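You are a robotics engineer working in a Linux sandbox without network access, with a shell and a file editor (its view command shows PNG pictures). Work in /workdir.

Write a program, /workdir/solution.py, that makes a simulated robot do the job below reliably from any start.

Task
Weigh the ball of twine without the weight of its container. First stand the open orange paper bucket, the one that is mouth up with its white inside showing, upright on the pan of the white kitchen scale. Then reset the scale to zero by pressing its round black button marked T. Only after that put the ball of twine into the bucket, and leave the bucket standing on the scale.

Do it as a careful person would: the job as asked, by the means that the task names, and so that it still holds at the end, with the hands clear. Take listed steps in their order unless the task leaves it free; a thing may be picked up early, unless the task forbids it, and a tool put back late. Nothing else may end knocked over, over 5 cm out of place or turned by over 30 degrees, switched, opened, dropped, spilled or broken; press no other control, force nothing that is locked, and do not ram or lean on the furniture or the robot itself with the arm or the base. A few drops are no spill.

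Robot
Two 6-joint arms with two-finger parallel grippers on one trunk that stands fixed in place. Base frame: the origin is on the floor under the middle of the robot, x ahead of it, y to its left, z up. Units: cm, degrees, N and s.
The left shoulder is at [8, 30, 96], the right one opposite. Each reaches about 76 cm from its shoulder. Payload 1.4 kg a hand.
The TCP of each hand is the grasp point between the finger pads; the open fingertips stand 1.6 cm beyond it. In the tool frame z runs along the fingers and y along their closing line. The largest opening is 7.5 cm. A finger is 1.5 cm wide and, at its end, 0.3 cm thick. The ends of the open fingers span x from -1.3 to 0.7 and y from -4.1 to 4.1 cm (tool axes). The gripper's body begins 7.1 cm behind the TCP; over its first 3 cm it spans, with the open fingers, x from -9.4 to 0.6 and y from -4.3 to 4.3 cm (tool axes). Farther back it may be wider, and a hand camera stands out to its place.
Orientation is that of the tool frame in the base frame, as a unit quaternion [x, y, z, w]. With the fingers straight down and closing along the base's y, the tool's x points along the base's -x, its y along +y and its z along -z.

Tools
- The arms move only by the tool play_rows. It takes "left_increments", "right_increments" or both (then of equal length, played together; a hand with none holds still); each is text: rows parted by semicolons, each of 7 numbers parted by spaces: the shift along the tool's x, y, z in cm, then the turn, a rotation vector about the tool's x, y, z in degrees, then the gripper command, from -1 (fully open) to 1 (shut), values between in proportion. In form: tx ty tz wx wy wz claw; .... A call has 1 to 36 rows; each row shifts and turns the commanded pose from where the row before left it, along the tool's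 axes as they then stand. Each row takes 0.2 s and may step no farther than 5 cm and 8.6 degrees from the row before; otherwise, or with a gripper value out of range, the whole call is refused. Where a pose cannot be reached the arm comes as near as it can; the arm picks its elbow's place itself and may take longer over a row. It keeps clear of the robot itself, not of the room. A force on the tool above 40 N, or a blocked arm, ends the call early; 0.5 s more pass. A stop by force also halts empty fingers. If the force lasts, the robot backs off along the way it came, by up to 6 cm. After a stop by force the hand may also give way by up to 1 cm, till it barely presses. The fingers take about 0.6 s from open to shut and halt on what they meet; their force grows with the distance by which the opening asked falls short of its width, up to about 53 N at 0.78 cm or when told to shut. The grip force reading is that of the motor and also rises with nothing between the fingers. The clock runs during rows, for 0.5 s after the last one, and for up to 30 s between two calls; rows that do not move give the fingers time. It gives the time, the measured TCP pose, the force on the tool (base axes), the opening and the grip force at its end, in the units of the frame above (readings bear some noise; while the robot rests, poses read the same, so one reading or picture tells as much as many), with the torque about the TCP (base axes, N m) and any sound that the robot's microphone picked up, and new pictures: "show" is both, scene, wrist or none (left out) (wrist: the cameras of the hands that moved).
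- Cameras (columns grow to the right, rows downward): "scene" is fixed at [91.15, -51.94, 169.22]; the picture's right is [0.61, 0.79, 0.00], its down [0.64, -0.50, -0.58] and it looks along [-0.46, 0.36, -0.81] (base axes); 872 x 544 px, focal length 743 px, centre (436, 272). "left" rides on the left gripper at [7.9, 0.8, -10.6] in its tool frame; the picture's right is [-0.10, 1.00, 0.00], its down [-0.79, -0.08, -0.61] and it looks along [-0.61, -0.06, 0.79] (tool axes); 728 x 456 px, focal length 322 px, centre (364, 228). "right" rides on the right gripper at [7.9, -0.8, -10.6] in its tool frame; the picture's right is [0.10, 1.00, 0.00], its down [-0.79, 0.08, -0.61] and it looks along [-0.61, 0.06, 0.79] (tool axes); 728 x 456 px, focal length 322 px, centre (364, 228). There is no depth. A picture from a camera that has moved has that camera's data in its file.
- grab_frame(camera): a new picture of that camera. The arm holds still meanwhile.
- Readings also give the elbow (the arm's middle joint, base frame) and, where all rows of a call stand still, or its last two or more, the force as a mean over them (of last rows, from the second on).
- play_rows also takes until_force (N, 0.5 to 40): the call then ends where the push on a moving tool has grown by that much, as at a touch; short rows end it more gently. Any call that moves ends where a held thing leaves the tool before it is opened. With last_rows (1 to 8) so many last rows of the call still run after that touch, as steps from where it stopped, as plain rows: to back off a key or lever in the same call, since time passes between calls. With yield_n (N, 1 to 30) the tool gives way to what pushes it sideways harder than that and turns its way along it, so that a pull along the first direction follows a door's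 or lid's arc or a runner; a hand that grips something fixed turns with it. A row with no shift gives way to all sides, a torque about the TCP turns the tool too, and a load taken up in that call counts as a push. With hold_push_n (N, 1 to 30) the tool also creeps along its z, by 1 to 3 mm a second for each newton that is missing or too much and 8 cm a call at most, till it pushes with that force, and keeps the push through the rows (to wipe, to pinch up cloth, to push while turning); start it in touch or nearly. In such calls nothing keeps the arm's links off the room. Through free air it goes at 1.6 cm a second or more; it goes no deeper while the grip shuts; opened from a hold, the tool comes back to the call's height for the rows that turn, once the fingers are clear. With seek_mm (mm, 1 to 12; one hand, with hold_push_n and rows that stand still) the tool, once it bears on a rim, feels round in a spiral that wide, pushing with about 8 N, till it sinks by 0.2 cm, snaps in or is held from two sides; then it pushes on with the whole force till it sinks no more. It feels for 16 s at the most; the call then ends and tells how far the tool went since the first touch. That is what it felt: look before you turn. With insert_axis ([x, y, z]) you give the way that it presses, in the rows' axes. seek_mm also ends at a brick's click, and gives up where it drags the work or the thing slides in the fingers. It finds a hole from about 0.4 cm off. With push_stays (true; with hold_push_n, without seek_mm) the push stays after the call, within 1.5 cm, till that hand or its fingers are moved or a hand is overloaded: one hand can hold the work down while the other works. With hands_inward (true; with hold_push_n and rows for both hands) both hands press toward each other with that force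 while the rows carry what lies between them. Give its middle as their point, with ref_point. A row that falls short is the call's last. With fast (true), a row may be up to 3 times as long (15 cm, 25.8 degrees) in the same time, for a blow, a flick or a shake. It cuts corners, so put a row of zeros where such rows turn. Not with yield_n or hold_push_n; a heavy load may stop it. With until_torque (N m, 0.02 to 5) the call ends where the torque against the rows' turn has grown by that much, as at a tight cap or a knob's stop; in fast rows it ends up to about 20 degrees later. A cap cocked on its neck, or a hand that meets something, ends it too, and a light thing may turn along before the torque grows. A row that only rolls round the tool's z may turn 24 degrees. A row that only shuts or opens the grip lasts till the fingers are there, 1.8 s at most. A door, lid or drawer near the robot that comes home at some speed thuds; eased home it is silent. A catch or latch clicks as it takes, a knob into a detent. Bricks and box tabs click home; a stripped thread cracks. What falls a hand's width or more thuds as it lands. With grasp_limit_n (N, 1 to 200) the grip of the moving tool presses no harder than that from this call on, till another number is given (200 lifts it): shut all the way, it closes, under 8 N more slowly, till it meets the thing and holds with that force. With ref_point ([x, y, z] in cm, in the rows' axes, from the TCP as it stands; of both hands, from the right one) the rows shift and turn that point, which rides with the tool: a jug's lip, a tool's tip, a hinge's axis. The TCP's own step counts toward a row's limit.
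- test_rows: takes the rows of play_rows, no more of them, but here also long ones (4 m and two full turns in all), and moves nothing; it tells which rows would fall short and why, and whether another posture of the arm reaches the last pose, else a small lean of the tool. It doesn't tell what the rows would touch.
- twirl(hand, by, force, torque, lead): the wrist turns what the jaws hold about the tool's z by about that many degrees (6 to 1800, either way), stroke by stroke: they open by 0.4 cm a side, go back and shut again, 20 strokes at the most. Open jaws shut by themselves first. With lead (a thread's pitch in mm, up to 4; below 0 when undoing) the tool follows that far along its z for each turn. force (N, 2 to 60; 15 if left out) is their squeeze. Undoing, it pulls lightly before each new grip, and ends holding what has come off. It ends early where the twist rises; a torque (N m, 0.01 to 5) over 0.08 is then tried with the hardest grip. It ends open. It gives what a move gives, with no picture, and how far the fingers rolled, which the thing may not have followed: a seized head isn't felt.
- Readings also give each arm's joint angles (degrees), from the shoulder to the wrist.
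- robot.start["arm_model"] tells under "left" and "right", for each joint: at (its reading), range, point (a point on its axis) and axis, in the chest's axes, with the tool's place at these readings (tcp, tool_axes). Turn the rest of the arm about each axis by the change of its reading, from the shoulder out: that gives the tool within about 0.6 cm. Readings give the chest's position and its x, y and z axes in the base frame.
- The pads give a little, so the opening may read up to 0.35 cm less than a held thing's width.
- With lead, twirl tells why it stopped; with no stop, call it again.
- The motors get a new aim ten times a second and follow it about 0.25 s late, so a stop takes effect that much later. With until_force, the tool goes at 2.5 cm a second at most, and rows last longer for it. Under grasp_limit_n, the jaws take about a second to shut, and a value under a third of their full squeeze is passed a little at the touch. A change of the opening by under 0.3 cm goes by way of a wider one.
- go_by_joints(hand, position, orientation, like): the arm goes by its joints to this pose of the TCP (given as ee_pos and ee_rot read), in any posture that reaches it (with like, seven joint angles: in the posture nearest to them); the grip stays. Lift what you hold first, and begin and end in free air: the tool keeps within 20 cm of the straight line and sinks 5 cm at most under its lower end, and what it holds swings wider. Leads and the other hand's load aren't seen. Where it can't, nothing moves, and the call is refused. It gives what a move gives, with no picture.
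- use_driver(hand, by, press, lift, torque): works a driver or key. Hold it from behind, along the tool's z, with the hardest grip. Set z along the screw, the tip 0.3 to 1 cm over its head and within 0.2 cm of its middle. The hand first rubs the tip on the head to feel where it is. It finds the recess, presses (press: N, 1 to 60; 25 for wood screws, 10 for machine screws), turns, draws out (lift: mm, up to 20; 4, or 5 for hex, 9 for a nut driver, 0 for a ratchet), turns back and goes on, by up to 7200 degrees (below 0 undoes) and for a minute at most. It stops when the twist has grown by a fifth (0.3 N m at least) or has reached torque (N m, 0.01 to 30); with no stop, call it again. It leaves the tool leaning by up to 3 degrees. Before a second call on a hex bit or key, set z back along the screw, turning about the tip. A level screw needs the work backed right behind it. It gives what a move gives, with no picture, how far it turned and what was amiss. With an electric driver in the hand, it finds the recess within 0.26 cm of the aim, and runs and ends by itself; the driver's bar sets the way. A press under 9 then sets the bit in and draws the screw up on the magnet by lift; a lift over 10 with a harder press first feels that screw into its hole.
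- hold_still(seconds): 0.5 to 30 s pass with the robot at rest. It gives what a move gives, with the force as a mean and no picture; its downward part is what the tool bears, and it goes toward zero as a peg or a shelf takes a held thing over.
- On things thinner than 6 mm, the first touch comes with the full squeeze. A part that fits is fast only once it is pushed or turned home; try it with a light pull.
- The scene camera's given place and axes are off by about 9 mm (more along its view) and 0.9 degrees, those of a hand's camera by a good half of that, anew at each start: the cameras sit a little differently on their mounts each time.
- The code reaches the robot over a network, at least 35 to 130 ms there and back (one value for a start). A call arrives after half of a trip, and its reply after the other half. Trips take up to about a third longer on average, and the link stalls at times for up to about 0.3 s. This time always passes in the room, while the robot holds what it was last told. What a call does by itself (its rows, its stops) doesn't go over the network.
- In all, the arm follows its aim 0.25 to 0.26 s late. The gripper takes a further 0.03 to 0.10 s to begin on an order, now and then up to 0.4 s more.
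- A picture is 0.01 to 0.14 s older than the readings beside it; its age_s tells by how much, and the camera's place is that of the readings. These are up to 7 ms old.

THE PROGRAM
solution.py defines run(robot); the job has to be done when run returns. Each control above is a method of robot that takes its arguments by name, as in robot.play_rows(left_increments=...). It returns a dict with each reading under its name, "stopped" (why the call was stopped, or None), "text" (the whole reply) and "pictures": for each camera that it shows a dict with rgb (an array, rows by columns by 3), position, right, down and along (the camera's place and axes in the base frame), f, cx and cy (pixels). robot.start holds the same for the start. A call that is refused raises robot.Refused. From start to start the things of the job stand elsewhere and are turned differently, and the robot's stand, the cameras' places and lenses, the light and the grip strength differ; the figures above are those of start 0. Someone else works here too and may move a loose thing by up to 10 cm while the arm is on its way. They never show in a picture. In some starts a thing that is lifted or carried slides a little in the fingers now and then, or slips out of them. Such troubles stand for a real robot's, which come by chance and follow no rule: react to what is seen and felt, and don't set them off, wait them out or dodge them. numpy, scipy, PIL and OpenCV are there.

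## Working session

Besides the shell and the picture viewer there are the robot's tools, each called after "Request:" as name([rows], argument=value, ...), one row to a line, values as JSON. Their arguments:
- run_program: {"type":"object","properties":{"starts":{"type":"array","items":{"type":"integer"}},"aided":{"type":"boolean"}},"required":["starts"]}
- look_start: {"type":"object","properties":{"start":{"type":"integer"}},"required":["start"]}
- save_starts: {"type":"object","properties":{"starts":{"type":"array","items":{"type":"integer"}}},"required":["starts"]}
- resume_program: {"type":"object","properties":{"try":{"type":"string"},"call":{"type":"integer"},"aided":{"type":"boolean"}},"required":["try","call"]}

Start 0 reads:
t: 0.0
left_ee_pos: [39.76, 29.8, 88.46]
left_ee_rot: [0.004, 1.0, -0.003, 0.001]
left_force: [0.5, 0.4, 0.1]
left_wrist_torque: [-0.02, 0.01, -0.01]
left_finger_gap: 7.52
left_grasp_force: 0.0
left_joint angles: [0.3, 26.8, 0.0, 93.2, 59.8, 89.7, -0.3]
left_elbow: [19.96, 29.69, 119.42]
right_ee_pos: [27.26, -58.28, 88.64]
right_ee_rot: [0.002, 1.0, -0.008, -0.001]
right_force: [-0.2, 0.1, 0.5]
right_wrist_torque: [-0.02, -0.01, 0.0]
right_finger_gap: 7.49
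right_grasp_force: 0.0
right_joint angles: [-47.5, 26.3, 0.0, 93.5, 59.5, 90.7, -47.3]
right_elbow: [15.17, -40.23, 119.66]
chest position: [0.0, -0.02, 95.99]
chest axes: [[1.0, 0.0, 0.0], [0.0, 1.0, 0.0], [0.0, 0.0, 1.0]]
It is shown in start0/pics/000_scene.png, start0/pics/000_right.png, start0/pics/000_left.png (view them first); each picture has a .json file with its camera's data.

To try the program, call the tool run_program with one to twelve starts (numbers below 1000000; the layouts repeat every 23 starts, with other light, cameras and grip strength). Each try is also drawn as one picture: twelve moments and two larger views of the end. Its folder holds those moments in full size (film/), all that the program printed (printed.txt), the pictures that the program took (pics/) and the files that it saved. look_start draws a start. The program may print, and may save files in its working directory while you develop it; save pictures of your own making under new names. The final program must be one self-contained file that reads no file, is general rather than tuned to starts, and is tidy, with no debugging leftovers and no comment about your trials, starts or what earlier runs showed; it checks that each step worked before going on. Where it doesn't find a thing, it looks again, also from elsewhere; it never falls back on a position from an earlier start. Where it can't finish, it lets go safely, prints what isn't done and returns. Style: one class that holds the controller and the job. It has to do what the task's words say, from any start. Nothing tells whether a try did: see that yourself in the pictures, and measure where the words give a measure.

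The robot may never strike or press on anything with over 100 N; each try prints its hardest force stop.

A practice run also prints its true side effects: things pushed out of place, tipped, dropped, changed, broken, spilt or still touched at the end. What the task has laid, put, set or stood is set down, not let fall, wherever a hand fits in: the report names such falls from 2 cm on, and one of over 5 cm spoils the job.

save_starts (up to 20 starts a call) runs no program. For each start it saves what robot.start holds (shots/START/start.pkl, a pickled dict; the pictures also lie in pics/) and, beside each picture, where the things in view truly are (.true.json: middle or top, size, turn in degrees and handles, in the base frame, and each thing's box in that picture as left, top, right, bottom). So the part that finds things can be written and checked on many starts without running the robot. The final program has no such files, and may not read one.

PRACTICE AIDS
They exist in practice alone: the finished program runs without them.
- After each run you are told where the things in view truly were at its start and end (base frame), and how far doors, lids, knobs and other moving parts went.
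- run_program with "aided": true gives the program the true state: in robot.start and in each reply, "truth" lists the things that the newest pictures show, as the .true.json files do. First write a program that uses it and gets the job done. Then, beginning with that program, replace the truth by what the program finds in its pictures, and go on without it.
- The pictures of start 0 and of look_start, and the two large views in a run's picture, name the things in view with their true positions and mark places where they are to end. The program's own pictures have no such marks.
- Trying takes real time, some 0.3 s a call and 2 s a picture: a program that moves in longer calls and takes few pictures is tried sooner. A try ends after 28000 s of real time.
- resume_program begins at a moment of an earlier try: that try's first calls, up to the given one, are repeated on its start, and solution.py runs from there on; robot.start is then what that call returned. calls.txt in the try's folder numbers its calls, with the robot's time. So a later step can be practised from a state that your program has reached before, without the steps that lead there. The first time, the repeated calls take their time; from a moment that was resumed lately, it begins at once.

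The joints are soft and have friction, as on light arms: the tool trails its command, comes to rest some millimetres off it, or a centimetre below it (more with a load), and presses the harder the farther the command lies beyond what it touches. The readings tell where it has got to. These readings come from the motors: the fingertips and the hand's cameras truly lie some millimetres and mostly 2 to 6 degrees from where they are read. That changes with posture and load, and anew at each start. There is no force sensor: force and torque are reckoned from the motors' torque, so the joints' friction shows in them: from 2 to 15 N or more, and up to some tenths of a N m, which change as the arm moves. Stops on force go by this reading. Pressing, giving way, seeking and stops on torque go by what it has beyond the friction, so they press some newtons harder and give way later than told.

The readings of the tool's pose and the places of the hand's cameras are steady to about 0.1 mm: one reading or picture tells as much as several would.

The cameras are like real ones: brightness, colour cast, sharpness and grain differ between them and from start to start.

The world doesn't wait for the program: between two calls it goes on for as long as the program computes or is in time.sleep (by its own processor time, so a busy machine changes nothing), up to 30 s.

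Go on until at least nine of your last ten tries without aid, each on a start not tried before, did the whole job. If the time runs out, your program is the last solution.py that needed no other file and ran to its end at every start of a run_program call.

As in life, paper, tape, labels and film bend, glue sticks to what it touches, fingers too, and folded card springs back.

```bash
cd /workdir; ls -laR . | head -50; cat start0/pics/*.json; nproc; free -g; python3 -V; python3 -c "import cv2, scipy, numpy; print(cv2.__version__, scipy.__version__, numpy.__version__)"
```

```text
.:
total 16
drwxr-xr-x  4 agent agent 4096 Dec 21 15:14 .
drwxr-xr-x 22 root  root  4096 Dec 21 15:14 ..
drwxr-xr-x  2 agent agent 4096 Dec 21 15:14 pics
drwxr-xr-x  3 agent agent 4096 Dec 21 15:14 start0

./pics:
total 8
drwxr-xr-x 2 agent agent 4096 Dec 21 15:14 .
drwxr-xr-x 4 agent agent 4096 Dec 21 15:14 ..

./start0:
total 12
drwxr-xr-x 3 agent agent 4096 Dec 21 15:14 .
drwxr-xr-x 4 agent agent 4096 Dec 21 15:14 ..
drwxr-xr-x 2 agent agent 4096 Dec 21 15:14 pics

./start0/pics:
total 1360
drwxr-xr-x 2 agent agent   4096 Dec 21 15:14 .
drwxr-xr-x 3 agent agent   4096 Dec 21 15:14 ..
-rw-r--r-- 1 agent agent    194 Jan  1  1970 000_left.json
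-rw-r--r-- 1 agent agent 399207 Jan  1  1970 000_left.png
-rw-r--r-- 1 agent agent    194 Jan  1  1970 000_right.json
-rw-r--r-- 1 agent agent 394326 Jan  1  1970 000_right.png
-rw-r--r-- 1 agent agent    194 Jan  1  1970 000_scene.json
-rw-r--r-- 1 agent agent 569571 Jan  1  1970 000_scene.png
{"position": [31.79, 30.68, 99.0], "right": [0.1068, 0.9943, -0.0061], "down": [0.785, -0.0804, 0.6143], "along": [0.6103, -0.0704, -0.789], "f": 321.7, "cx": 364.0, "cy": 228.0, "age_s": 0.076}{"position": [19.18, -58.81, 99.26], "right": [-0.0943, 0.9954, -0.017], "down": [0.788, 0.085, 0.6097], "along": [0.6084, 0.0441, -0.7925], "f": 321.7, "cx": 364.0, "cy": 228.0, "age_s": 0.082}{"position": [91.15, -51.94, 169.22], "right": [0.614, 0.7893, 0.0], "down": [0.6404, -0.4982, -0.5846], "along": [-0.4614, 0.359, -0.8113], "f": 743.1, "cx": 436.0, "cy": 272.0, "age_s": 0.066}2
               total        used        free      shared  buff/cache   available
Mem:               3           0           3           0           0           3
Swap:              0           0           0
Python 3.13.15
4.12.0 1.16.1 2.3.5
```

View /workdir/start0/pics/000_scene.png

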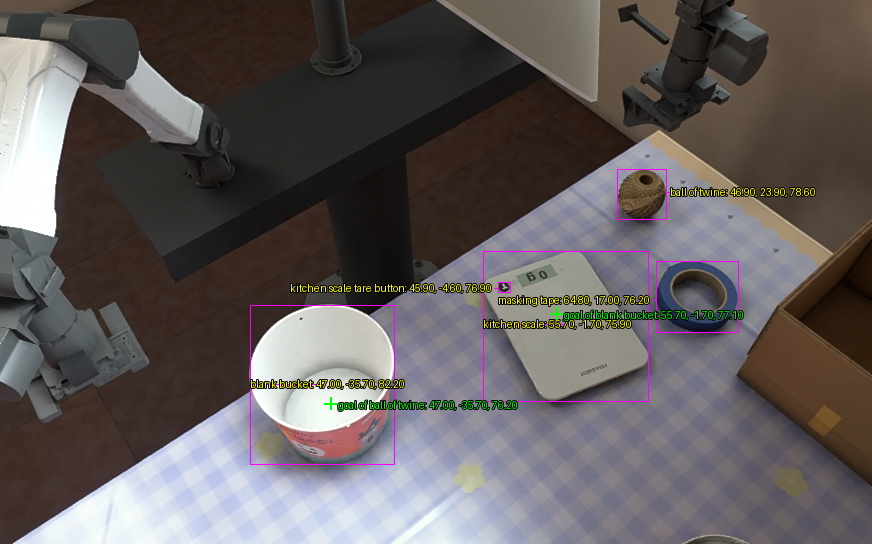

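View /workdir/start0/pics/000_right.png

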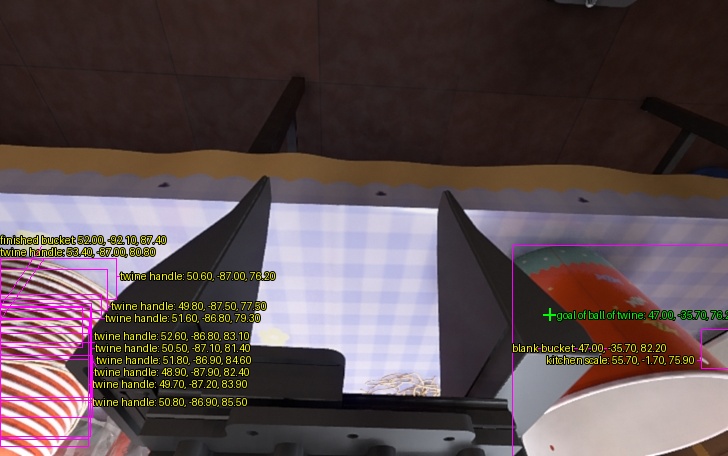

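View /workdir/start0/pics/000_left.png

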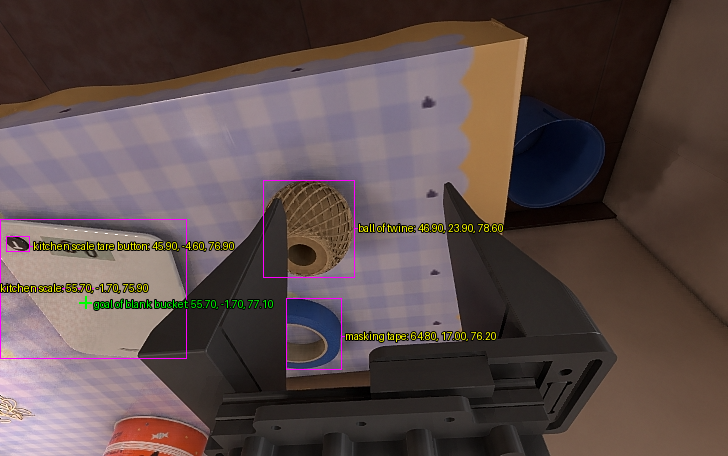

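Request:
save_starts(starts=[0,1,2,3,4,5,6,7,8,9,10,11,12,13,14,15,16,17,18,19])

```text
shots/0: start.pkl, pics/000_scene.true.json, pics/000_right.true.json, pics/000_left.true.json
shots/1: start.pkl, pics/000_scene.true.json, pics/000_right.true.json, pics/000_left.true.json
start 2: the simulator could not run this start; take another
start 3: the simulator could not run this start; take another
shots/4: start.pkl, pics/000_scene.true.json, pics/000_right.true.json, pics/000_left.true.json
shots/5: start.pkl, pics/000_scene.true.json, pics/000_right.true.json, pics/000_left.true.json
shots/6: start.pkl, pics/000_scene.true.json, pics/000_right.true.json, pics/000_left.true.json
shots/7: start.pkl, pics/000_scene.true.json, pics/000_right.true.json, pics/000_left.true.json
shots/8: start.pkl, pics/000_scene.true.json, pics/000_right.true.json, pics/000_left.true.json
shots/9: start.pkl, pics/000_scene.true.json, pics/000_right.true.json, pics/000_left.true.json
shots/10: start.pkl, pics/000_scene.true.json, pics/000_right.true.json, pics/000_left.true.json
shots/11: start.pkl, pics/000_scene.true.json, pics/000_right.true.json, pics/000_left.true.json
shots/12: start.pkl, pics/000_scene.true.json, pics/000_right.true.json, pics/000_left.true.json
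shots/13: start.pkl, pics/000_scene.true.json, pics/000_right.true.json, pics/000_left.true.json
shots/14: start.pkl, pics/000_scene.true.json, pics/000_right.true.json, pics/000_left.true.json
shots/15: start.pkl, pics/000_scene.true.json, pics/000_right.true.json, pics/000_left.true.json
shots/16: start.pkl, pics/000_scene.true.json, pics/000_right.true.json, pics/000_left.true.json
shots/17: start.pkl, pics/000_scene.true.json, pics/000_right.true.json, pics/000_left.true.json
shots/18: start.pkl, pics/000_scene.true.json, pics/000_right.true.json, pics/000_left.true.json
shots/19: start.pkl, pics/000_scene.true.json, pics/000_right.true.json, pics/000_left.true.json
```

```bash
cd /workdir; ls -R shots/0; cat shots/0/pics/000_scene.true.json; echo; cat shots/0/pics/000_right.true.json | head -c 3000; python3 -c "
import pickle
d=pickle.load(open('shots/0/start.pkl','rb'))
for k,v in d.items():
    if k=='pictures':
        for c,p in v.items(): print(c,{a:(b if a!='rgb' else b.shape) for a,b in p.items()})
    else: print(k,repr(v))
"
```

```text
shots/0:
pics
start.pkl

shots/0/pics:
000_left.json
000_left.png
000_left.true.json
000_right.json
000_right.png
000_right.true.json
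000_scene.json
000_scene.png
000_scene.true.json
{"time_s": 0.0, "things": [{"name": "blank bucket", "centre": [47.0, -35.7, 82.2], "size": [17.4, 17.4, 14.4], "yaw": -57.0, "tilt": 0, "foot_top_z": [75.0, 89.4], "box": [250, 305, 394, 464]}, {"name": "kitchen scale", "centre": [55.7, -1.7, 75.9], "size": [17.0, 22.0, 1.8], "yaw": -106.0, "tilt": 0, "foot_top_z": [75.0, 76.8], "box": [483, 251, 648, 401]}, {"name": "kitchen scale tare button", "centre": [45.9, -4.6, 76.9], "handles": [[45.9, -4.6, 77.1]], "moves": "slides", "axis": [0.0, 0.0, -1.0], "now": -0.0, "shut_open": [0.0, 0.2], "box": [498, 282, 510, 292]}, {"name": "ball of twine", "centre": [46.9, 23.9, 78.6], "size": [7.4, 7.4, 7.2], "yaw": -114.0, "tilt": 0, "foot_top_z": [75.0, 82.2], "box": [617, 169, 666, 219]}, {"name": "masking tape", "centre": [64.8, 17.0, 76.2], "size": [11.2, 11.2, 2.5], "yaw": -90.0, "tilt": 0, "foot_top_z": [75.0, 77.5], "box": [656, 261, 738, 332]}, {"name": "twine handle", "centre": [49.7, -87.2, 83.9], "corners": [[60.2, -88.3, 87.3], [55.6, -84.0, 83.8], [43.5, -88.8, 83.6], [43.8, -95.9, 87.3]], "top_z": 87.3}, {"name": "twine handle", "centre": [48.9, -87.9, 82.4], "corners": [[59.4, -86.9, 85.6], [53.4, -83.4, 82.1], [43.3, -90.0, 81.0], [44.6, -97.3, 85.6]], "top_z": 85.6}, {"name": "twine handle", "centre": [50.8, -86.9, 85.5], "corners": [[60.7, -89.8, 89.1], [56.1, -84.1, 83.9], [44.5, -87.5, 85.3], [43.3, -94.4, 89.1]], "top_z": 89.1}, {"name": "twine handle", "centre": [50.5, -87.1, 81.4], "corners": [[60.7, -89.8, 84.7], [56.2, -84.4, 81.3], [44.6, -87.2, 80.1], [43.3, -94.4, 84.7]], "top_z": 84.7}, {"name": "twine handle", "centre": [51.8, -86.9, 84.6], "corners": [[61.0, -91.3, 88.2], [56.9, -84.5, 82.8], [45.4, -86.2, 84.4], [43.0, -92.9, 88.2]], "top_z": 88.2}, {"name":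 "twine handle", "centre": [49.8, -87.5, 77.5], "corners": [[60.2, -88.3, 80.4], [55.8, -84.1, 76.8], [43.4, -89.8, 77.1], [43.8, -95.9, 80.4]], "top_z": 80.4}, {"name": "twine handle", "centre": [52.6, -86.8, 83.1], "corners": [[59.5, -87.0, 82.8], [46.5, -85.2, 82.7], [43.0, -91.3, 86.5], [61.0, -92.9, 86.5]], "top_z": 86.5}, {"name": "twine handle", "centre": [51.6, -86.8, 79.3], "corners": [[61.0, -91.3, 82.1], [58.8, -86.1, 79.5], [45.4, -86.2, 78.7], [43.0, -92.9, 82.1]], "top_z": 82.1}, {"name": "twine handle", "centre": [50.6, -87.0, 76.2], "corners": [[60.7, -89.8, 78.6], [56.2, -84.3, 75.4], [44.8, -86.7, 75.1], [43.3, -94.4, 78.6]], "top_z": 78.6}, {"name": "twine handle", "centre": [53.4, -87.0, 80.8], "corners": [[59.9, -87.5, 80.7], [48.3, -84.1, 79.6], [43.3, -89.8, 83.9], [60.7, -94.4, 83.9]], "top_z": 83.9}, {"name": "finished bucket", "centre": [52.0, -92.1, 87.4], "size": [17.4, 17.4, 14.4], "yaw": 70.0, "tilt": 180, "foot_top_z": [80.2, 94.6]}]}
{"time_s": 0.0, "things": [{"name": "blank bucket", "centre": [47.0, -35.7, 82.2], "size": [17.4, 17.4, 14.4], "yaw": -57.0, "tilt": 0, "foot_top_z": [75.0, 89.4], "box": [512, 245, 728, 456]}, {"name": "kitchen scale", "centre": [55.7, -1.7, 75.9], "size": [17.0, 22.0, 1.8], "yaw": -106.0, "tilt": 0, "foot_top_z": [75.0, 76.8], "box": [701, 329, 728, 368]}, {"name": "kitchen scale tare button", "centre": [45.9, -4.6, 76.9], "handles": [[45.9, -4.6, 77.1]], "moves": "slides", "axis": [0.0, 0.0, -1.0], "now": -0.0, "shut_open": [0.0, 0.2]}, {"name": "ball of twine", "centre": [46.9, 23.9, 78.6], "size": [7.4, 7.4, 7.2], "yaw": -114.0, "tilt": 0, "foot_top_z": [75.0, 82.2]}, {"name": "masking tape", "centre": [64.8, 17.0, 76.2], "size": [11.2, 11.2, 2.5], "yaw": -90.0, "tilt": 0, "foot_top_z": [75.0, 77.5]}, {"name":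 "twine handle", "centre": [49.7, -87.2, 83.9], "corners": [[60.2, -88.3, 87.3], [55.6, -84.0, 83.8], [43.5, -88.8, 83.6], [43.8, -95.9, 87.3]], "top_z": 87.3, "box": [0, 326, 88, 439]}, {"name": "twine handle", "centre": [48.9, -87.9, 82.4], "corners": [[59.4, -86.9, 85.6], [53.4, -83.4, 82.1], [43.3, -90.0, 81.0], [44.6, -97.3, 85.6]], "top_z": 85.6, "box": [0, 307, 90, 436]}, {"name": "twine handle", "centre": [50.8, -86.9, 85.5], "corners": [[60.7, -89.8, 89.1], [56.1, -84.1, 83.9], [44.5, -87.5, 85.3], [43.3, -94.4, 89.1]], "top_z": 89.1, "box": [0, 359, 88, 446]}, {"name": "twine handle", "centre": [50.5, -87.1, 81.4], "corners": [[60.7, -89.8, 84.7], [56.2, -84.4, 81.3], [44.6, -87.2, 80.1], [43.3, -94.4, 84.7]], "top_z": 84.7, "box": [0, 303, 91, 397]}, {"name": "twine handle", "centre": [51.8, -86.9, 84.6], "corners": [[61.0, -91.3, 88.2], [56.9, -84.5, 82.8], [45.4, -86.2, 84.4], [43.0, -92.9, 88.2]], "top_z": 88.2, "box": [0, 355, 92, 417]}, {"name": "twine handle", "centre": [49.8, -87.5, 77.5], "corners": [[60.2, -88.3, 80.4], [55.8, -84.1, 76.8], [43.4, -89.8, 77.1], [43.8, -95.9, 80.4]], "top_z": 80.4, "box": [0, 269, 107, 310]}, {"name": "twine handle", "centre": [52.6, -86.8, 83.1], "corners": [[59.5, -87.0, 82.8], [46.5, -85.2, 82.7], [43.0, -91.3, 86.5], [61.0, -92.9, 86.5]], "top_z": 86.5, "box": [0, 342, 90, 400]}, {"name": "twine handle", "centre": [51.6, -86.8, 79.3], "corners": [[61.0, -91.3, 82.1], [58.8, -86.1, 79.5], [45.4, -86.2, 78.7], [43.0, -92.9, 82.1]], "top_z": 82.1, "box": [0, 294, 101, 318]}, {"name": "twine handle", "centre": [50.6, -87.0, 76.2], "corners": [[60.7, -89.8, 78.6], [56.2, -84.3, 75.4], [44.8, -86.7, 75.1], [43.3, -94.4, 78.6]], "top_z": 78.6, "box": [0, 258, 116, 299]}, {"name": "twine handle", "centre": [53.4, -87.0, 80.8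], "corners": [[59.9, -87.5, 80.7], [48.3, -84.1, 79.6], [43.3, -89.8, 83.9], [60.7, -94.4, 83.9]], "top_z": 83.9, "box": [0, 319, 89, 333]}, {"name": "finished bucket", "centre": [52.0, -92.1, 87.4], "size": [17.4, 17.4, 14.4], "yaw": 70.0, "tilt": 180, "foot_top_z": [80.2, 94.6], "box": [0, 306, 82, 347]}]}stopped None
text 't: 0.0\nleft_ee_pos: [39.76, 29.8, 88.46]\nleft_ee_rot: [0.004, 1.0, -0.003, 0.001]\nleft_force: [0.5, 0.4, 0.1]\nleft_wrist_torque: [-0.02, 0.01, -0.01]\nleft_finger_gap: 7.52\nleft_grasp_force: 0.0\nleft_joint angles: [0.3, 26.8, 0.0, 93.2, 59.8, 89.7, -0.3]\nleft_elbow: [19.96, 29.69, 119.42]\nright_ee_pos: [27.26, -58.28, 88.64]\nright_ee_rot: [0.002, 1.0, -0.008, -0.001]\nright_force: [-0.2, 0.1, 0.5]\nright_wrist_torque: [-0.02, -0.01, 0.0]\nright_finger_gap: 7.49\nright_grasp_force: 0.0\nright_joint angles: [-47.5, 26.3, 0.0, 93.5, 59.5, 90.7, -47.3]\nright_elbow: [15.17, -40.23, 119.66]\nchest position: [0.0, -0.02, 95.99]\nchest axes: [[1.0, 0.0, 0.0], [0.0, 1.0, 0.0], [0.0, 0.0, 1.0]]'
t 0.0
left_ee_pos [39.76, 29.8, 88.46]
left_ee_rot [0.004, 1.0, -0.003, 0.001]
left_force [0.5, 0.4, 0.1]
left_wrist_torque [-0.02, 0.01, -0.01]
left_finger_gap 7.52
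left_grasp_force 0.0
left_joint angles [0.3, 26.8, 0.0, 93.2, 59.8, 89.7, -0.3]
left_elbow [19.96, 29.69, 119.42]
right_ee_pos [27.26, -58.28, 88.64]
right_ee_rot [0.002, 1.0, -0.008, -0.001]
right_force [-0.2, 0.1, 0.5]
right_wrist_torque [-0.02, -0.01, 0.0]
right_finger_gap 7.49
right_grasp_force 0.0
right_joint angles [-47.5, 26.3, 0.0, 93.5, 59.5, 90.7, -47.3]
right_elbow [15.17, -40.23, 119.66]
chest position [0.0, -0.02, 95.99]
chest axes [[1.0, 0.0, 0.0], [0.0, 1.0, 0.0], [0.0, 0.0, 1.0]]
scene {'position': array([ 91.15, -51.94, 169.22]), 'right': array([0.614 , 0.7893, 0.    ]), 'down': array([ 0.6404, -0.4982, -0.5846]), 'along': array([-0.4614,  0.359 , -0.8113]), 'f': 743.1, 'cx': 436.0, 'cy': 272.0, 'age_s': 0.066, 'rgb': (544, 872, 3)}
right {'position': array([ 19.18, -58.81,  99.26]), 'right': array([-0.0943,  0.9954, -0.017 ]), 'down': array([0.788 , 0.085 , 0.6097]), 'along': array([ 0.6084,  0.0441, -0.7925]), 'f': 321.7, 'cx': 364.0, 'cy': 228.0, 'age_s': 0.082, 'rgb': (456, 728, 3)}
left {'position': array([31.79, 30.68, 99.  ]), 'right': array([ 0.1068,  0.9943, -0.0061]), 'down': array([ 0.785 , -0.0804,  0.6143]), 'along': array([ 0.6103, -0.0704, -0.789 ]), 'f': 321.7, 'cx': 364.0, 'cy': 228.0, 'age_s': 0.076, 'rgb': (456, 728, 3)}
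arm_model {'left': {'at': [0.27, 26.79, 0.0, 93.24, 59.85, 89.73, -0.28], 'range': [[-148.0, 173.0], [-88.0, 118.0], [0.0, 0.0], [2.0, 175.0], [-88.0, 88.0], [2.0, 178.0], [-118.0, 118.0]], 'point': [[6.0, 30.0, -4.09], [8.0, 29.99, 0.0], [8.0, 29.99, 0.0], [19.9, 29.93, 23.57], [44.11, 29.82, 16.5], [48.08, 29.8, 9.11], [44.13, 29.81, 5.57]], 'axis': [[0.0, 0.0, -1.0], [0.0047, 1.0, 0.0], [0.0, 0.0, 0.0], [0.0047, 1.0, 0.0], [0.0047, 1.0, 0.0], [1.0, -0.0047, 0.0021], [-0.002, 0.0048, 1.0]], 'slides': [False, False, False, False, False, False, False], 'tcp': [39.76, 29.79, -7.54], 'tool_axes': [[-1.0, 0.0095, -0.0021], [0.0095, 0.9999, -0.0047], [0.002, -0.0048, -1.0]]}, 'right': {'at': [-47.51, 26.34, 0.0, 93.53, 59.51, 90.67, -47.31], 'range': [[-148.0, 173.0], [-88.0, 118.0], [0.0, 0.0], [2.0, 175.0], [-88.0, 88.0], [2.0, 178.0], [-118.0, 118.0]], 'point': [[6.0, -30.0, -4.09], [7.35, -31.47, 0.0], [7.35, -31.47, 0.0], [15.27, -40.11, 23.66], [31.64, -57.98, 16.66], [34.36, -60.95, 9.3], [31.68, -58.09, 5.73]], 'axis': [[0.0, 0.0, 1.0], [0.7373, 0.6755, 0.0], [0.0, 0.0, 0.0], [0.7373, 0.6755, 0.0], [0.7373, 0.6755, 0.0], [-0.6755, 0.7373, -0.0106], [-0.0014, -0.0157, -0.9999]], 'slides': [False, False, False, False, False, False, False], 'tcp': [27.26, -58.28, -7.36], 'tool_axes': [[-1.0, 0.0035, 0.0014], [0.0035, 0.9999, -0.0157], [-0.0014, -0.0157, -0.9999]]}}
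```

Request:
save_starts(starts=[20,21,22,23,24,25,26,27,28,29,30,31,32,33,34,35,36,37,38,39])

```text
shots/20: start.pkl, pics/000_scene.true.json, pics/000_right.true.json, pics/000_left.true.json
shots/21: start.pkl, pics/000_scene.true.json, pics/000_right.true.json, pics/000_left.true.json
shots/22: start.pkl, pics/000_scene.true.json, pics/000_right.true.json, pics/000_left.true.json
shots/23: start.pkl, pics/000_scene.true.json, pics/000_right.true.json, pics/000_left.true.json
shots/24: start.pkl, pics/000_scene.true.json, pics/000_right.true.json, pics/000_left.true.json
start 25: the simulator could not run this start; take another
start 26: the simulator could not run this start; take another
shots/27: start.pkl, pics/000_scene.true.json, pics/000_right.true.json, pics/000_left.true.json
shots/28: start.pkl, pics/000_scene.true.json, pics/000_right.true.json, pics/000_left.true.json
shots/29: start.pkl, pics/000_scene.true.json, pics/000_right.true.json, pics/000_left.true.json
shots/30: start.pkl, pics/000_scene.true.json, pics/000_right.true.json, pics/000_left.true.json
shots/31: start.pkl, pics/000_scene.true.json, pics/000_right.true.json, pics/000_left.true.json
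shots/32: start.pkl, pics/000_scene.true.json, pics/000_right.true.json, pics/000_left.true.json
shots/33: start.pkl, pics/000_scene.true.json, pics/000_right.true.json, pics/000_left.true.json
shots/34: start.pkl, pics/000_scene.true.json, pics/000_right.true.json, pics/000_left.true.json
shots/35: start.pkl, pics/000_scene.true.json, pics/000_right.true.json, pics/000_left.true.json
shots/36: start.pkl, pics/000_scene.true.json, pics/000_right.true.json, pics/000_left.true.json
shots/37: start.pkl, pics/000_scene.true.json, pics/000_right.true.json, pics/000_left.true.json
shots/38: start.pkl, pics/000_scene.true.json, pics/000_right.true.json, pics/000_left.true.json
shots/39: start.pkl, pics/000_scene.true.json, pics/000_right.true.json, pics/000_left.true.json
```

```bash
cd /workdir; mkdir -p dev; cat > dev/summ.py <<'E'
import json,pickle,os,numpy as np
from PIL import Image, ImageDraw
ss=sorted(int(s) for s in os.listdir('shots'))
for s in ss:
    d=pickle.load(open(f'shots/{s}/start.pkl','rb'))
    th={}
    for c in('scene','left','right'):
        for t in json.load(open(f'shots/{s}/pics/000_{c}.true.json'))['things']:
            th.setdefault(t['name'],t)
    f=lambda n:(f"{th[n]['centre']} {th[n].get('yaw','')}" if n in th else None)
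    print(s,'B',f('blank bucket'),'S',f('kitchen scale'),'T',f('kitchen scale tare button'),'ball',f('ball of twine'),'tape',f('masking tape'))
    if s<23: print('     ',d['left_ee_pos'],d['right_ee_pos'],d['chest position'],d['pictures']['scene']['position'],d['pictures']['scene']['f'],d['pictures']['left']['f'],[ (n,th[n]['size']) for n in ('blank bucket','kitchen scale','ball of twine') if n in th], set(th)-{'blank bucket','kitchen scale','ball of twine','kitchen scale tare button','masking tape','twine handle','finished bucket'})
ss=[s for s in ss if s<23]
for k in range(0,len(ss),6):
    im=Image.new('RGB',(872*2,544*3))
    for i,s in enumerate(ss[k:k+6]):
        d=pickle.load(open(f'shots/{s}/start.pkl','rb'))
        a=Image.fromarray(d['pictures']['scene']['rgb']); ImageDraw.Draw(a).text((5,5),str(s),fill=(255,255,0))
        im.paste(a,(872*(i%2),544*(i//2)))
    im.save(f'dev/m{k//6}.jpg',quality=90)
E
python3 dev/summ.py
```

```text
0 B [47.0, -35.7, 82.2] -57.0 S [55.7, -1.7, 75.9] -106.0 T [45.9, -4.6, 76.9]  ball [46.9, 23.9, 78.6] -114.0 tape [64.8, 17.0, 76.2] -90.0
      [39.76, 29.8, 88.46] [27.26, -58.28, 88.64] [0.0, -0.02, 95.99] [ 91.15 -51.94 169.22] 743.1 321.7 [('blank bucket', [17.4, 17.4, 14.4]), ('kitchen scale', [17.0, 22.0, 1.8]), ('ball of twine', [7.4, 7.4, 7.2])] set()
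1 B [56.3, -23.5, 82.2] 4.0 S [50.1, 5.0, 75.9] -90.0 T [41.5, -0.5, 76.9]  ball [44.9, 26.3, 78.6] -101.0 tape [65.6, 22.0, 76.2] -90.0
      [39.77, 30.25, 88.52] [39.39, -29.98, 88.42] [0.0, 0.02, 96.01] [ 98.59  17.28 158.96] 700.4 321.7 [('blank bucket', [17.4, 17.4, 14.4]), ('kitchen scale', [17.0, 22.0, 1.8]), ('ball of twine', [7.4, 7.4, 7.2])] {'twine length'}
4 B [53.3, -34.7, 82.2] 114.0 S [49.3, -6.9, 75.9] -80.0 T [41.7, -13.8, 76.9]  ball [41.6, 13.5, 78.6] 175.0 tape [64.9, 17.0, 76.2] -90.0
      [39.72, 30.28, 88.6] [24.83, -60.2, 88.71] [-0.01, -0.0, 96.0] [  74.11 -116.89  169.26] 747.3 321.7 [('blank bucket', [17.4, 17.4, 14.4]), ('kitchen scale', [17.0, 22.0, 1.8]), ('ball of twine', [7.4, 7.4, 7.2])] set()
5 B [65.2, -28.8, 82.2] -133.0 S [60.0, 0.9, 75.9] -90.0 T [51.4, -4.6, 76.9]  ball [48.5, 29.6, 78.6] 65.0 tape [75.5, 17.9, 76.2] -90.0
      [39.72, 29.71, 88.54] [39.85, -29.9, 88.42] [0.01, -0.0, 95.99] [ 78.51  64.46 153.4 ] 611.1 321.7 [('blank bucket', [17.4, 17.4, 14.4]), ('kitchen scale', [17.0, 22.0, 1.8]), ('ball of twine', [7.4, 7.4, 7.2])] {'twine length'}
6 B [56.6, -23.6, 82.2] 1.0 S [47.0, 2.8, 75.9] -112.0 T [37.0, 0.9, 76.9]  ball [42.9, 25.9, 78.6] 39.0 tape [64.6, 22.0, 76.2] -90.0
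      [39.82, 29.99, 88.46] [39.66, -30.03, 88.41] [-0.0, 0.0, 96.0] [ 51.81 -50.33 168.56] 583.0 321.7 [('blank bucket', [17.4, 17.4, 14.4]), ('kitchen scale', [17.0, 22.0, 1.8]), ('ball of twine', [7.4, 7.4, 7.2])] {'twine length'}
7 B [67.3, -17.2, 82.2] -104.0 S [60.0, 9.5, 75.9] -90.0 T [51.4, 4.0, 76.9]  ball [60.4, 33.5, 78.6] 99.0 tape [75.5, 26.5, 76.2] -90.0
      [39.67, 29.94, 88.58] [39.87, -30.0, 88.47] [0.01, -0.01, 96.0] [ 77.97 -64.28 143.98] 671.4 321.7 [('blank bucket', [17.4, 17.4, 14.4]), ('kitchen scale', [17.0, 22.0, 1.8]), ('ball of twine', [7.4, 7.4, 7.2])] set()
8 B [56.0, -15.9, 82.2] 97.0 S [40.2, 8.6, 75.9] -96.0 T [31.1, 4.0, 76.9]  ball [42.7, 38.7, 78.6] 44.0 tape [59.2, 22.0, 76.2] -90.0
      [39.74, 30.28, 88.53] [39.79, -30.18, 88.47] [0.01, 0.03, 96.0] [ 79.96  55.91 158.53] 613.4 321.7 [('blank bucket', [17.4, 17.4, 14.4]), ('kitchen scale', [17.0, 22.0, 1.8]), ('ball of twine', [7.4, 7.4, 7.2])] {'twine length'}
9 B [56.3, -32.4, 82.2] -42.0 S [50.7, -5.0, 75.9] -90.0 T [42.1, -10.5, 76.9]  ball [48.9, 19.6, 78.6] 69.0 tape [66.2, 12.0, 76.2] -90.0
      [39.68, 30.06, 88.6] [27.12, -58.83, 88.64] [-0.01, -0.0, 96.01] [  92.6  -112.58  161.21] 747.3 321.7 [('blank bucket', [17.4, 17.4, 14.4]), ('kitchen scale', [17.0, 22.0, 1.8]), ('ball of twine', [7.4, 7.4, 7.2])] set()
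10 B [65.4, -17.4, 82.2] 118.0 S [50.0, 17.4, 75.9] -73.0 T [43.4, 9.6, 76.9]  ball [39.5, 36.6, 78.6] -180.0 tape [70.5, 26.8, 76.2] -90.0
      [39.68, 29.72, 88.52] [39.6, -30.15, 88.43] [0.0, -0.01, 95.99] [ 95.24  55.45 156.76] 710.4 321.7 [('blank bucket', [17.4, 17.4, 14.4]), ('kitchen scale', [17.0, 22.0, 1.8]), ('ball of twine', [7.4, 7.4, 7.2])] {'twine length'}
11 B [50.3, -33.7, 82.2] -22.0 S [51.9, -2.9, 75.9] -69.0 T [45.8, -11.1, 76.9]  ball [49.5, 26.8, 78.6] -99.0 tape [63.3, 17.0, 76.2] -90.0
      [39.79, 30.25, 88.55] [27.34, -58.22, 88.67] [-0.01, -0.01, 95.98] [ 64.54  64.73 142.96] 526.7 321.7 [('blank bucket', [17.4, 17.4, 14.4]), ('kitchen scale', [17.0, 22.0, 1.8]), ('ball of twine', [7.4, 7.4, 7.2])] set()
12 B [51.7, -29.5, 82.2] -102.0 S [53.1, -7.9, 75.9] -94.0 T [44.2, -12.9, 76.9]  ball [44.6, 12.4, 78.6] 2.0 tape None
      [39.76, 30.34, 88.58] [26.32, -59.38, 88.24] [0.01, -0.0, 96.0] [ 92.37  48.38 144.83] 731.0 321.7 [('blank bucket', [17.4, 17.4, 14.4]), ('kitchen scale', [17.0, 22.0, 1.8]), ('ball of twine', [7.4, 7.4, 7.2])] set()
13 B [55.2, -31.8, 82.2] -4.0 S [48.2, -2.4, 75.9] -105.0 T [38.4, -5.4, 76.9]  ball [48.7, 16.5, 78.6] 99.0 tape [65.5, 18.0, 76.2] -90.0
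      [39.82, 30.09, 88.56] [27.14, -58.15, 88.64] [-0.01, -0.01, 96.0] [ 69.13  31.63 172.06] 646.7 321.7 [('blank bucket', [17.4, 17.4, 14.4]), ('kitchen scale', [17.0, 22.0, 1.8]), ('ball of twine', [7.4, 7.4, 7.2])] {'twine length'}
14 B [44.8, -28.7, 82.2] -84.0 S [43.1, 1.8, 75.9] -86.0 T [34.9, -4.3, 76.9]  ball [42.2, 30.0, 78.6] -52.0 tape [58.8, 22.0, 76.2] -90.0
      [39.66, 30.04, 88.67] [39.77, -29.95, 88.59] [0.01, 0.0, 96.02] [ 71.46  49.32 158.81] 567.8 321.7 [('blank bucket', [17.4, 17.4, 14.4]), ('kitchen scale', [17.0, 22.0, 1.8]), ('ball of twine', [7.4, 7.4, 7.2])] {'twine length'}
15 B [51.4, -24.3, 82.2] 177.0 S [46.3, 0.0, 75.9] -90.0 T [37.7, -5.5, 76.9]  ball [37.9, 21.7, 78.6] 154.0 tape [61.8, 17.0, 76.2] -90.0
      [39.81, 29.76, 88.51] [30.6, -30.0, 88.4] [0.01, -0.01, 96.0] [ 69.43 -67.1  141.58] 680.8 321.7 [('blank bucket', [17.4, 17.4, 14.4]), ('kitchen scale', [17.0, 22.0, 1.8]), ('ball of twine', [7.4, 7.4, 7.2])] set()
16 B [55.7, -23.9, 82.2] -157.0 S [50.7, 0.0, 75.9] -90.0 T [42.1, -5.5, 76.9]  ball [48.9, 27.5, 78.6] -22.0 tape [66.2, 17.0, 76.2] -90.0
      [39.75, 29.97, 88.5] [39.77, -29.94, 88.46] [-0.01, -0.0, 96.01] [ 88.1   55.22 146.25] 637.2 321.7 [('blank bucket', [17.4, 17.4, 14.4]), ('kitchen scale', [17.0, 22.0, 1.8]), ('ball of twine', [7.4, 7.4, 7.2])] {'twine length'}
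17 B [58.5, -33.2, 82.2] 155.0 S [55.1, -7.7, 75.9] -114.0 T [45.0, -9.3, 76.9]  ball [50.3, 17.8, 78.6] -154.0 tape [71.6, 12.0, 76.2] -90.0
      [39.68, 29.97, 88.66] [26.65, -58.5, 88.69] [-0.01, -0.02, 96.0] [  7.46 -59.27 172.18] 747.3 321.7 [('blank bucket', [17.4, 17.4, 14.4]), ('kitchen scale', [17.0, 22.0, 1.8]), ('ball of twine', [7.4, 7.4, 7.2])] set()
18 B [61.1, -19.9, 82.2] 95.0 S [55.0, 3.9, 75.9] -90.0 T [46.4, -1.6, 76.9]  ball [42.0, 23.6, 78.6] 75.0 tape [70.5, 20.9, 76.2] -90.0
      [39.81, 29.95, 88.6] [39.72, -29.96, 88.46] [0.02, 0.01, 95.99] [ 39.24 -48.58 168.3 ] 747.3 321.7 [('blank bucket', [17.4, 17.4, 14.4]), ('kitchen scale', [17.0, 22.0, 1.8]), ('ball of twine', [7.4, 7.4, 7.2])] set()
19 B [54.7, -22.0, 82.2] -175.0 S [44.1, 5.0, 75.9] -90.0 T [35.5, -0.5, 76.9]  ball [42.3, 37.8, 78.6] 133.0 tape [59.6, 22.0, 76.2] -90.0
      [39.56, 29.98, 88.7] [39.66, -29.99, 88.4] [0.0, 0.0, 96.01] [ 77.69  54.65 163.95] 611.4 321.7 [('blank bucket', [17.4, 17.4, 14.4]), ('kitchen scale', [17.0, 22.0, 1.8]), ('ball of twine', [7.4, 7.4, 7.2])] {'twine length'}
20 B [67.3, -17.8, 82.2] -157.0 S [55.1, 7.2, 75.9] -97.0 T [45.9, 2.8, 76.9]  ball [47.8, 35.1, 78.6] -156.0 tape [75.5, 22.9, 76.2] -90.0
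      [39.77, 29.99, 88.46] [39.77, -30.05, 88.43] [0.02, 0.01, 95.98] [ 95.63  60.88 200.5 ] 747.3 321.7 [('blank bucket', [17.4, 17.4, 14.4]), ('kitchen scale', [17.0, 22.0, 1.8]), ('ball of twine', [7.4, 7.4, 7.2])] {'twine length'}
21 B [49.5, -38.2, 82.2] -138.0 S [55.2, -12.2, 75.9] -72.0 T [48.7, -20.0, 76.9]  ball [51.9, 21.5, 78.6] 158.0 tape [63.9, 17.0, 76.2] -90.0
      [39.76, 30.25, 88.48] [24.07, -60.13, 88.53] [0.0, 0.0, 95.99] [  -6.85 -124.89  218.82] 747.3 321.7 [('blank bucket', [17.4, 17.4, 14.4]), ('kitchen scale', [17.0, 22.0, 1.8]), ('ball of twine', [7.4, 7.4, 7.2])] set()
22 B [47.2, -20.1, 82.2] -38.0 S [51.8, 5.0, 75.9] -90.0 T [43.2, -0.5, 76.9]  ball [41.9, 25.4, 78.6] -44.0 tape [67.3, 22.0, 76.2] -90.0
      [39.74, 30.0, 88.52] [30.68, -29.96, 88.45] [0.01, -0.02, 96.0] [ 62.49 -49.33 161.34] 569.4 321.7 [('blank bucket', [17.4, 17.4, 14.4]), ('kitchen scale', [17.0, 22.0, 1.8]), ('ball of twine', [7.4, 7.4, 7.2])] set()
23 B [47.0, -35.7, 82.2] -57.0 S [55.7, -1.7, 75.9] -106.0 T [45.9, -4.6, 76.9]  ball [46.9, 23.9, 78.6] -114.0 tape [64.8, 17.0, 76.2] -90.0
24 B [56.3, -23.5, 82.2] 4.0 S [50.1, 5.0, 75.9] -90.0 T [41.5, -0.5, 76.9]  ball [44.9, 26.3, 78.6] -101.0 tape [65.6, 22.0, 76.2] -90.0
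27 B [53.3, -34.7, 82.2] 114.0 S [49.3, -6.9, 75.9] -80.0 T [41.7, -13.8, 76.9]  ball [41.6, 13.5, 78.6] 175.0 tape [64.9, 17.0, 76.2] -90.0
28 B [65.2, -28.8, 82.2] -133.0 S [60.0, 0.9, 75.9] -90.0 T [51.4, -4.6, 76.9]  ball [48.5, 29.6, 78.6] 65.0 tape [75.5, 17.9, 76.2] -90.0
29 B [56.6, -23.6, 82.2] 1.0 S [47.0, 2.8, 75.9] -112.0 T [37.0, 0.9, 76.9]  ball [42.9, 25.9, 78.6] 39.0 tape [64.6, 22.0, 76.2] -90.0
30 B [67.3, -17.2, 82.2] -104.0 S [60.0, 9.5, 75.9] -90.0 T [51.4, 4.0, 76.9]  ball [60.4, 33.5, 78.6] 99.0 tape [75.5, 26.5, 76.2] -90.0
31 B [56.0, -15.9, 82.2] 97.0 S [40.2, 8.6, 75.9] -96.0 T [31.1, 4.0, 76.9]  ball [42.7, 38.7, 78.6] 44.0 tape [59.2, 22.0, 76.2] -90.0
32 B [56.3, -32.4, 82.2] -42.0 S [50.7, -5.0, 75.9] -90.0 T [42.1, -10.5, 76.9]  ball [48.9, 19.6, 78.6] 69.0 tape [66.2, 12.0, 76.2] -90.0
33 B [65.4, -17.4, 82.2] 118.0 S [50.0, 17.4, 75.9] -73.0 T [43.4, 9.6, 76.9]  ball [39.5, 36.6, 78.6] -180.0 tape [70.5, 26.8, 76.2] -90.0
34 B [50.3, -33.7, 82.2] -22.0 S [51.9, -2.9, 75.9] -69.0 T [45.8, -11.1, 76.9]  ball [49.5, 26.8, 78.6] -99.0 tape [63.3, 17.0, 76.2] -90.0
35 B [51.7, -29.5, 82.2] -102.0 S [53.1, -7.9, 75.9] -94.0 T [44.2, -12.9, 76.9]  ball [44.6, 12.4, 78.6] 2.0 tape [66.1, 12.0, 76.2] -90.0
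36 B [55.2, -31.8, 82.2] -4.0 S [48.2, -2.4, 75.9] -105.0 T [38.4, -5.4, 76.9]  ball [48.7, 16.5, 78.6] 99.0 tape [65.5, 18.0, 76.2] -90.0
37 B [44.8, -28.7, 82.2] -84.0 S [43.1, 1.8, 75.9] -86.0 T [34.9, -4.3, 76.9]  ball [42.2, 30.0, 78.6] -52.0 tape [58.8, 22.0, 76.2] -90.0
38 B [51.4, -24.3, 82.2] 177.0 S [46.3, 0.0, 75.9] -90.0 T [37.7, -5.5, 76.9]  ball [37.9, 21.7, 78.6] 154.0 tape [61.8, 17.0, 76.2] -90.0
39 B [55.7, -23.9, 82.2] -157.0 S [50.7, 0.0, 75.9] -90.0 T [42.1, -5.5, 76.9]  ball [48.9, 27.5, 78.6] -22.0 tape [66.2, 17.0, 76.2] -90.0
```

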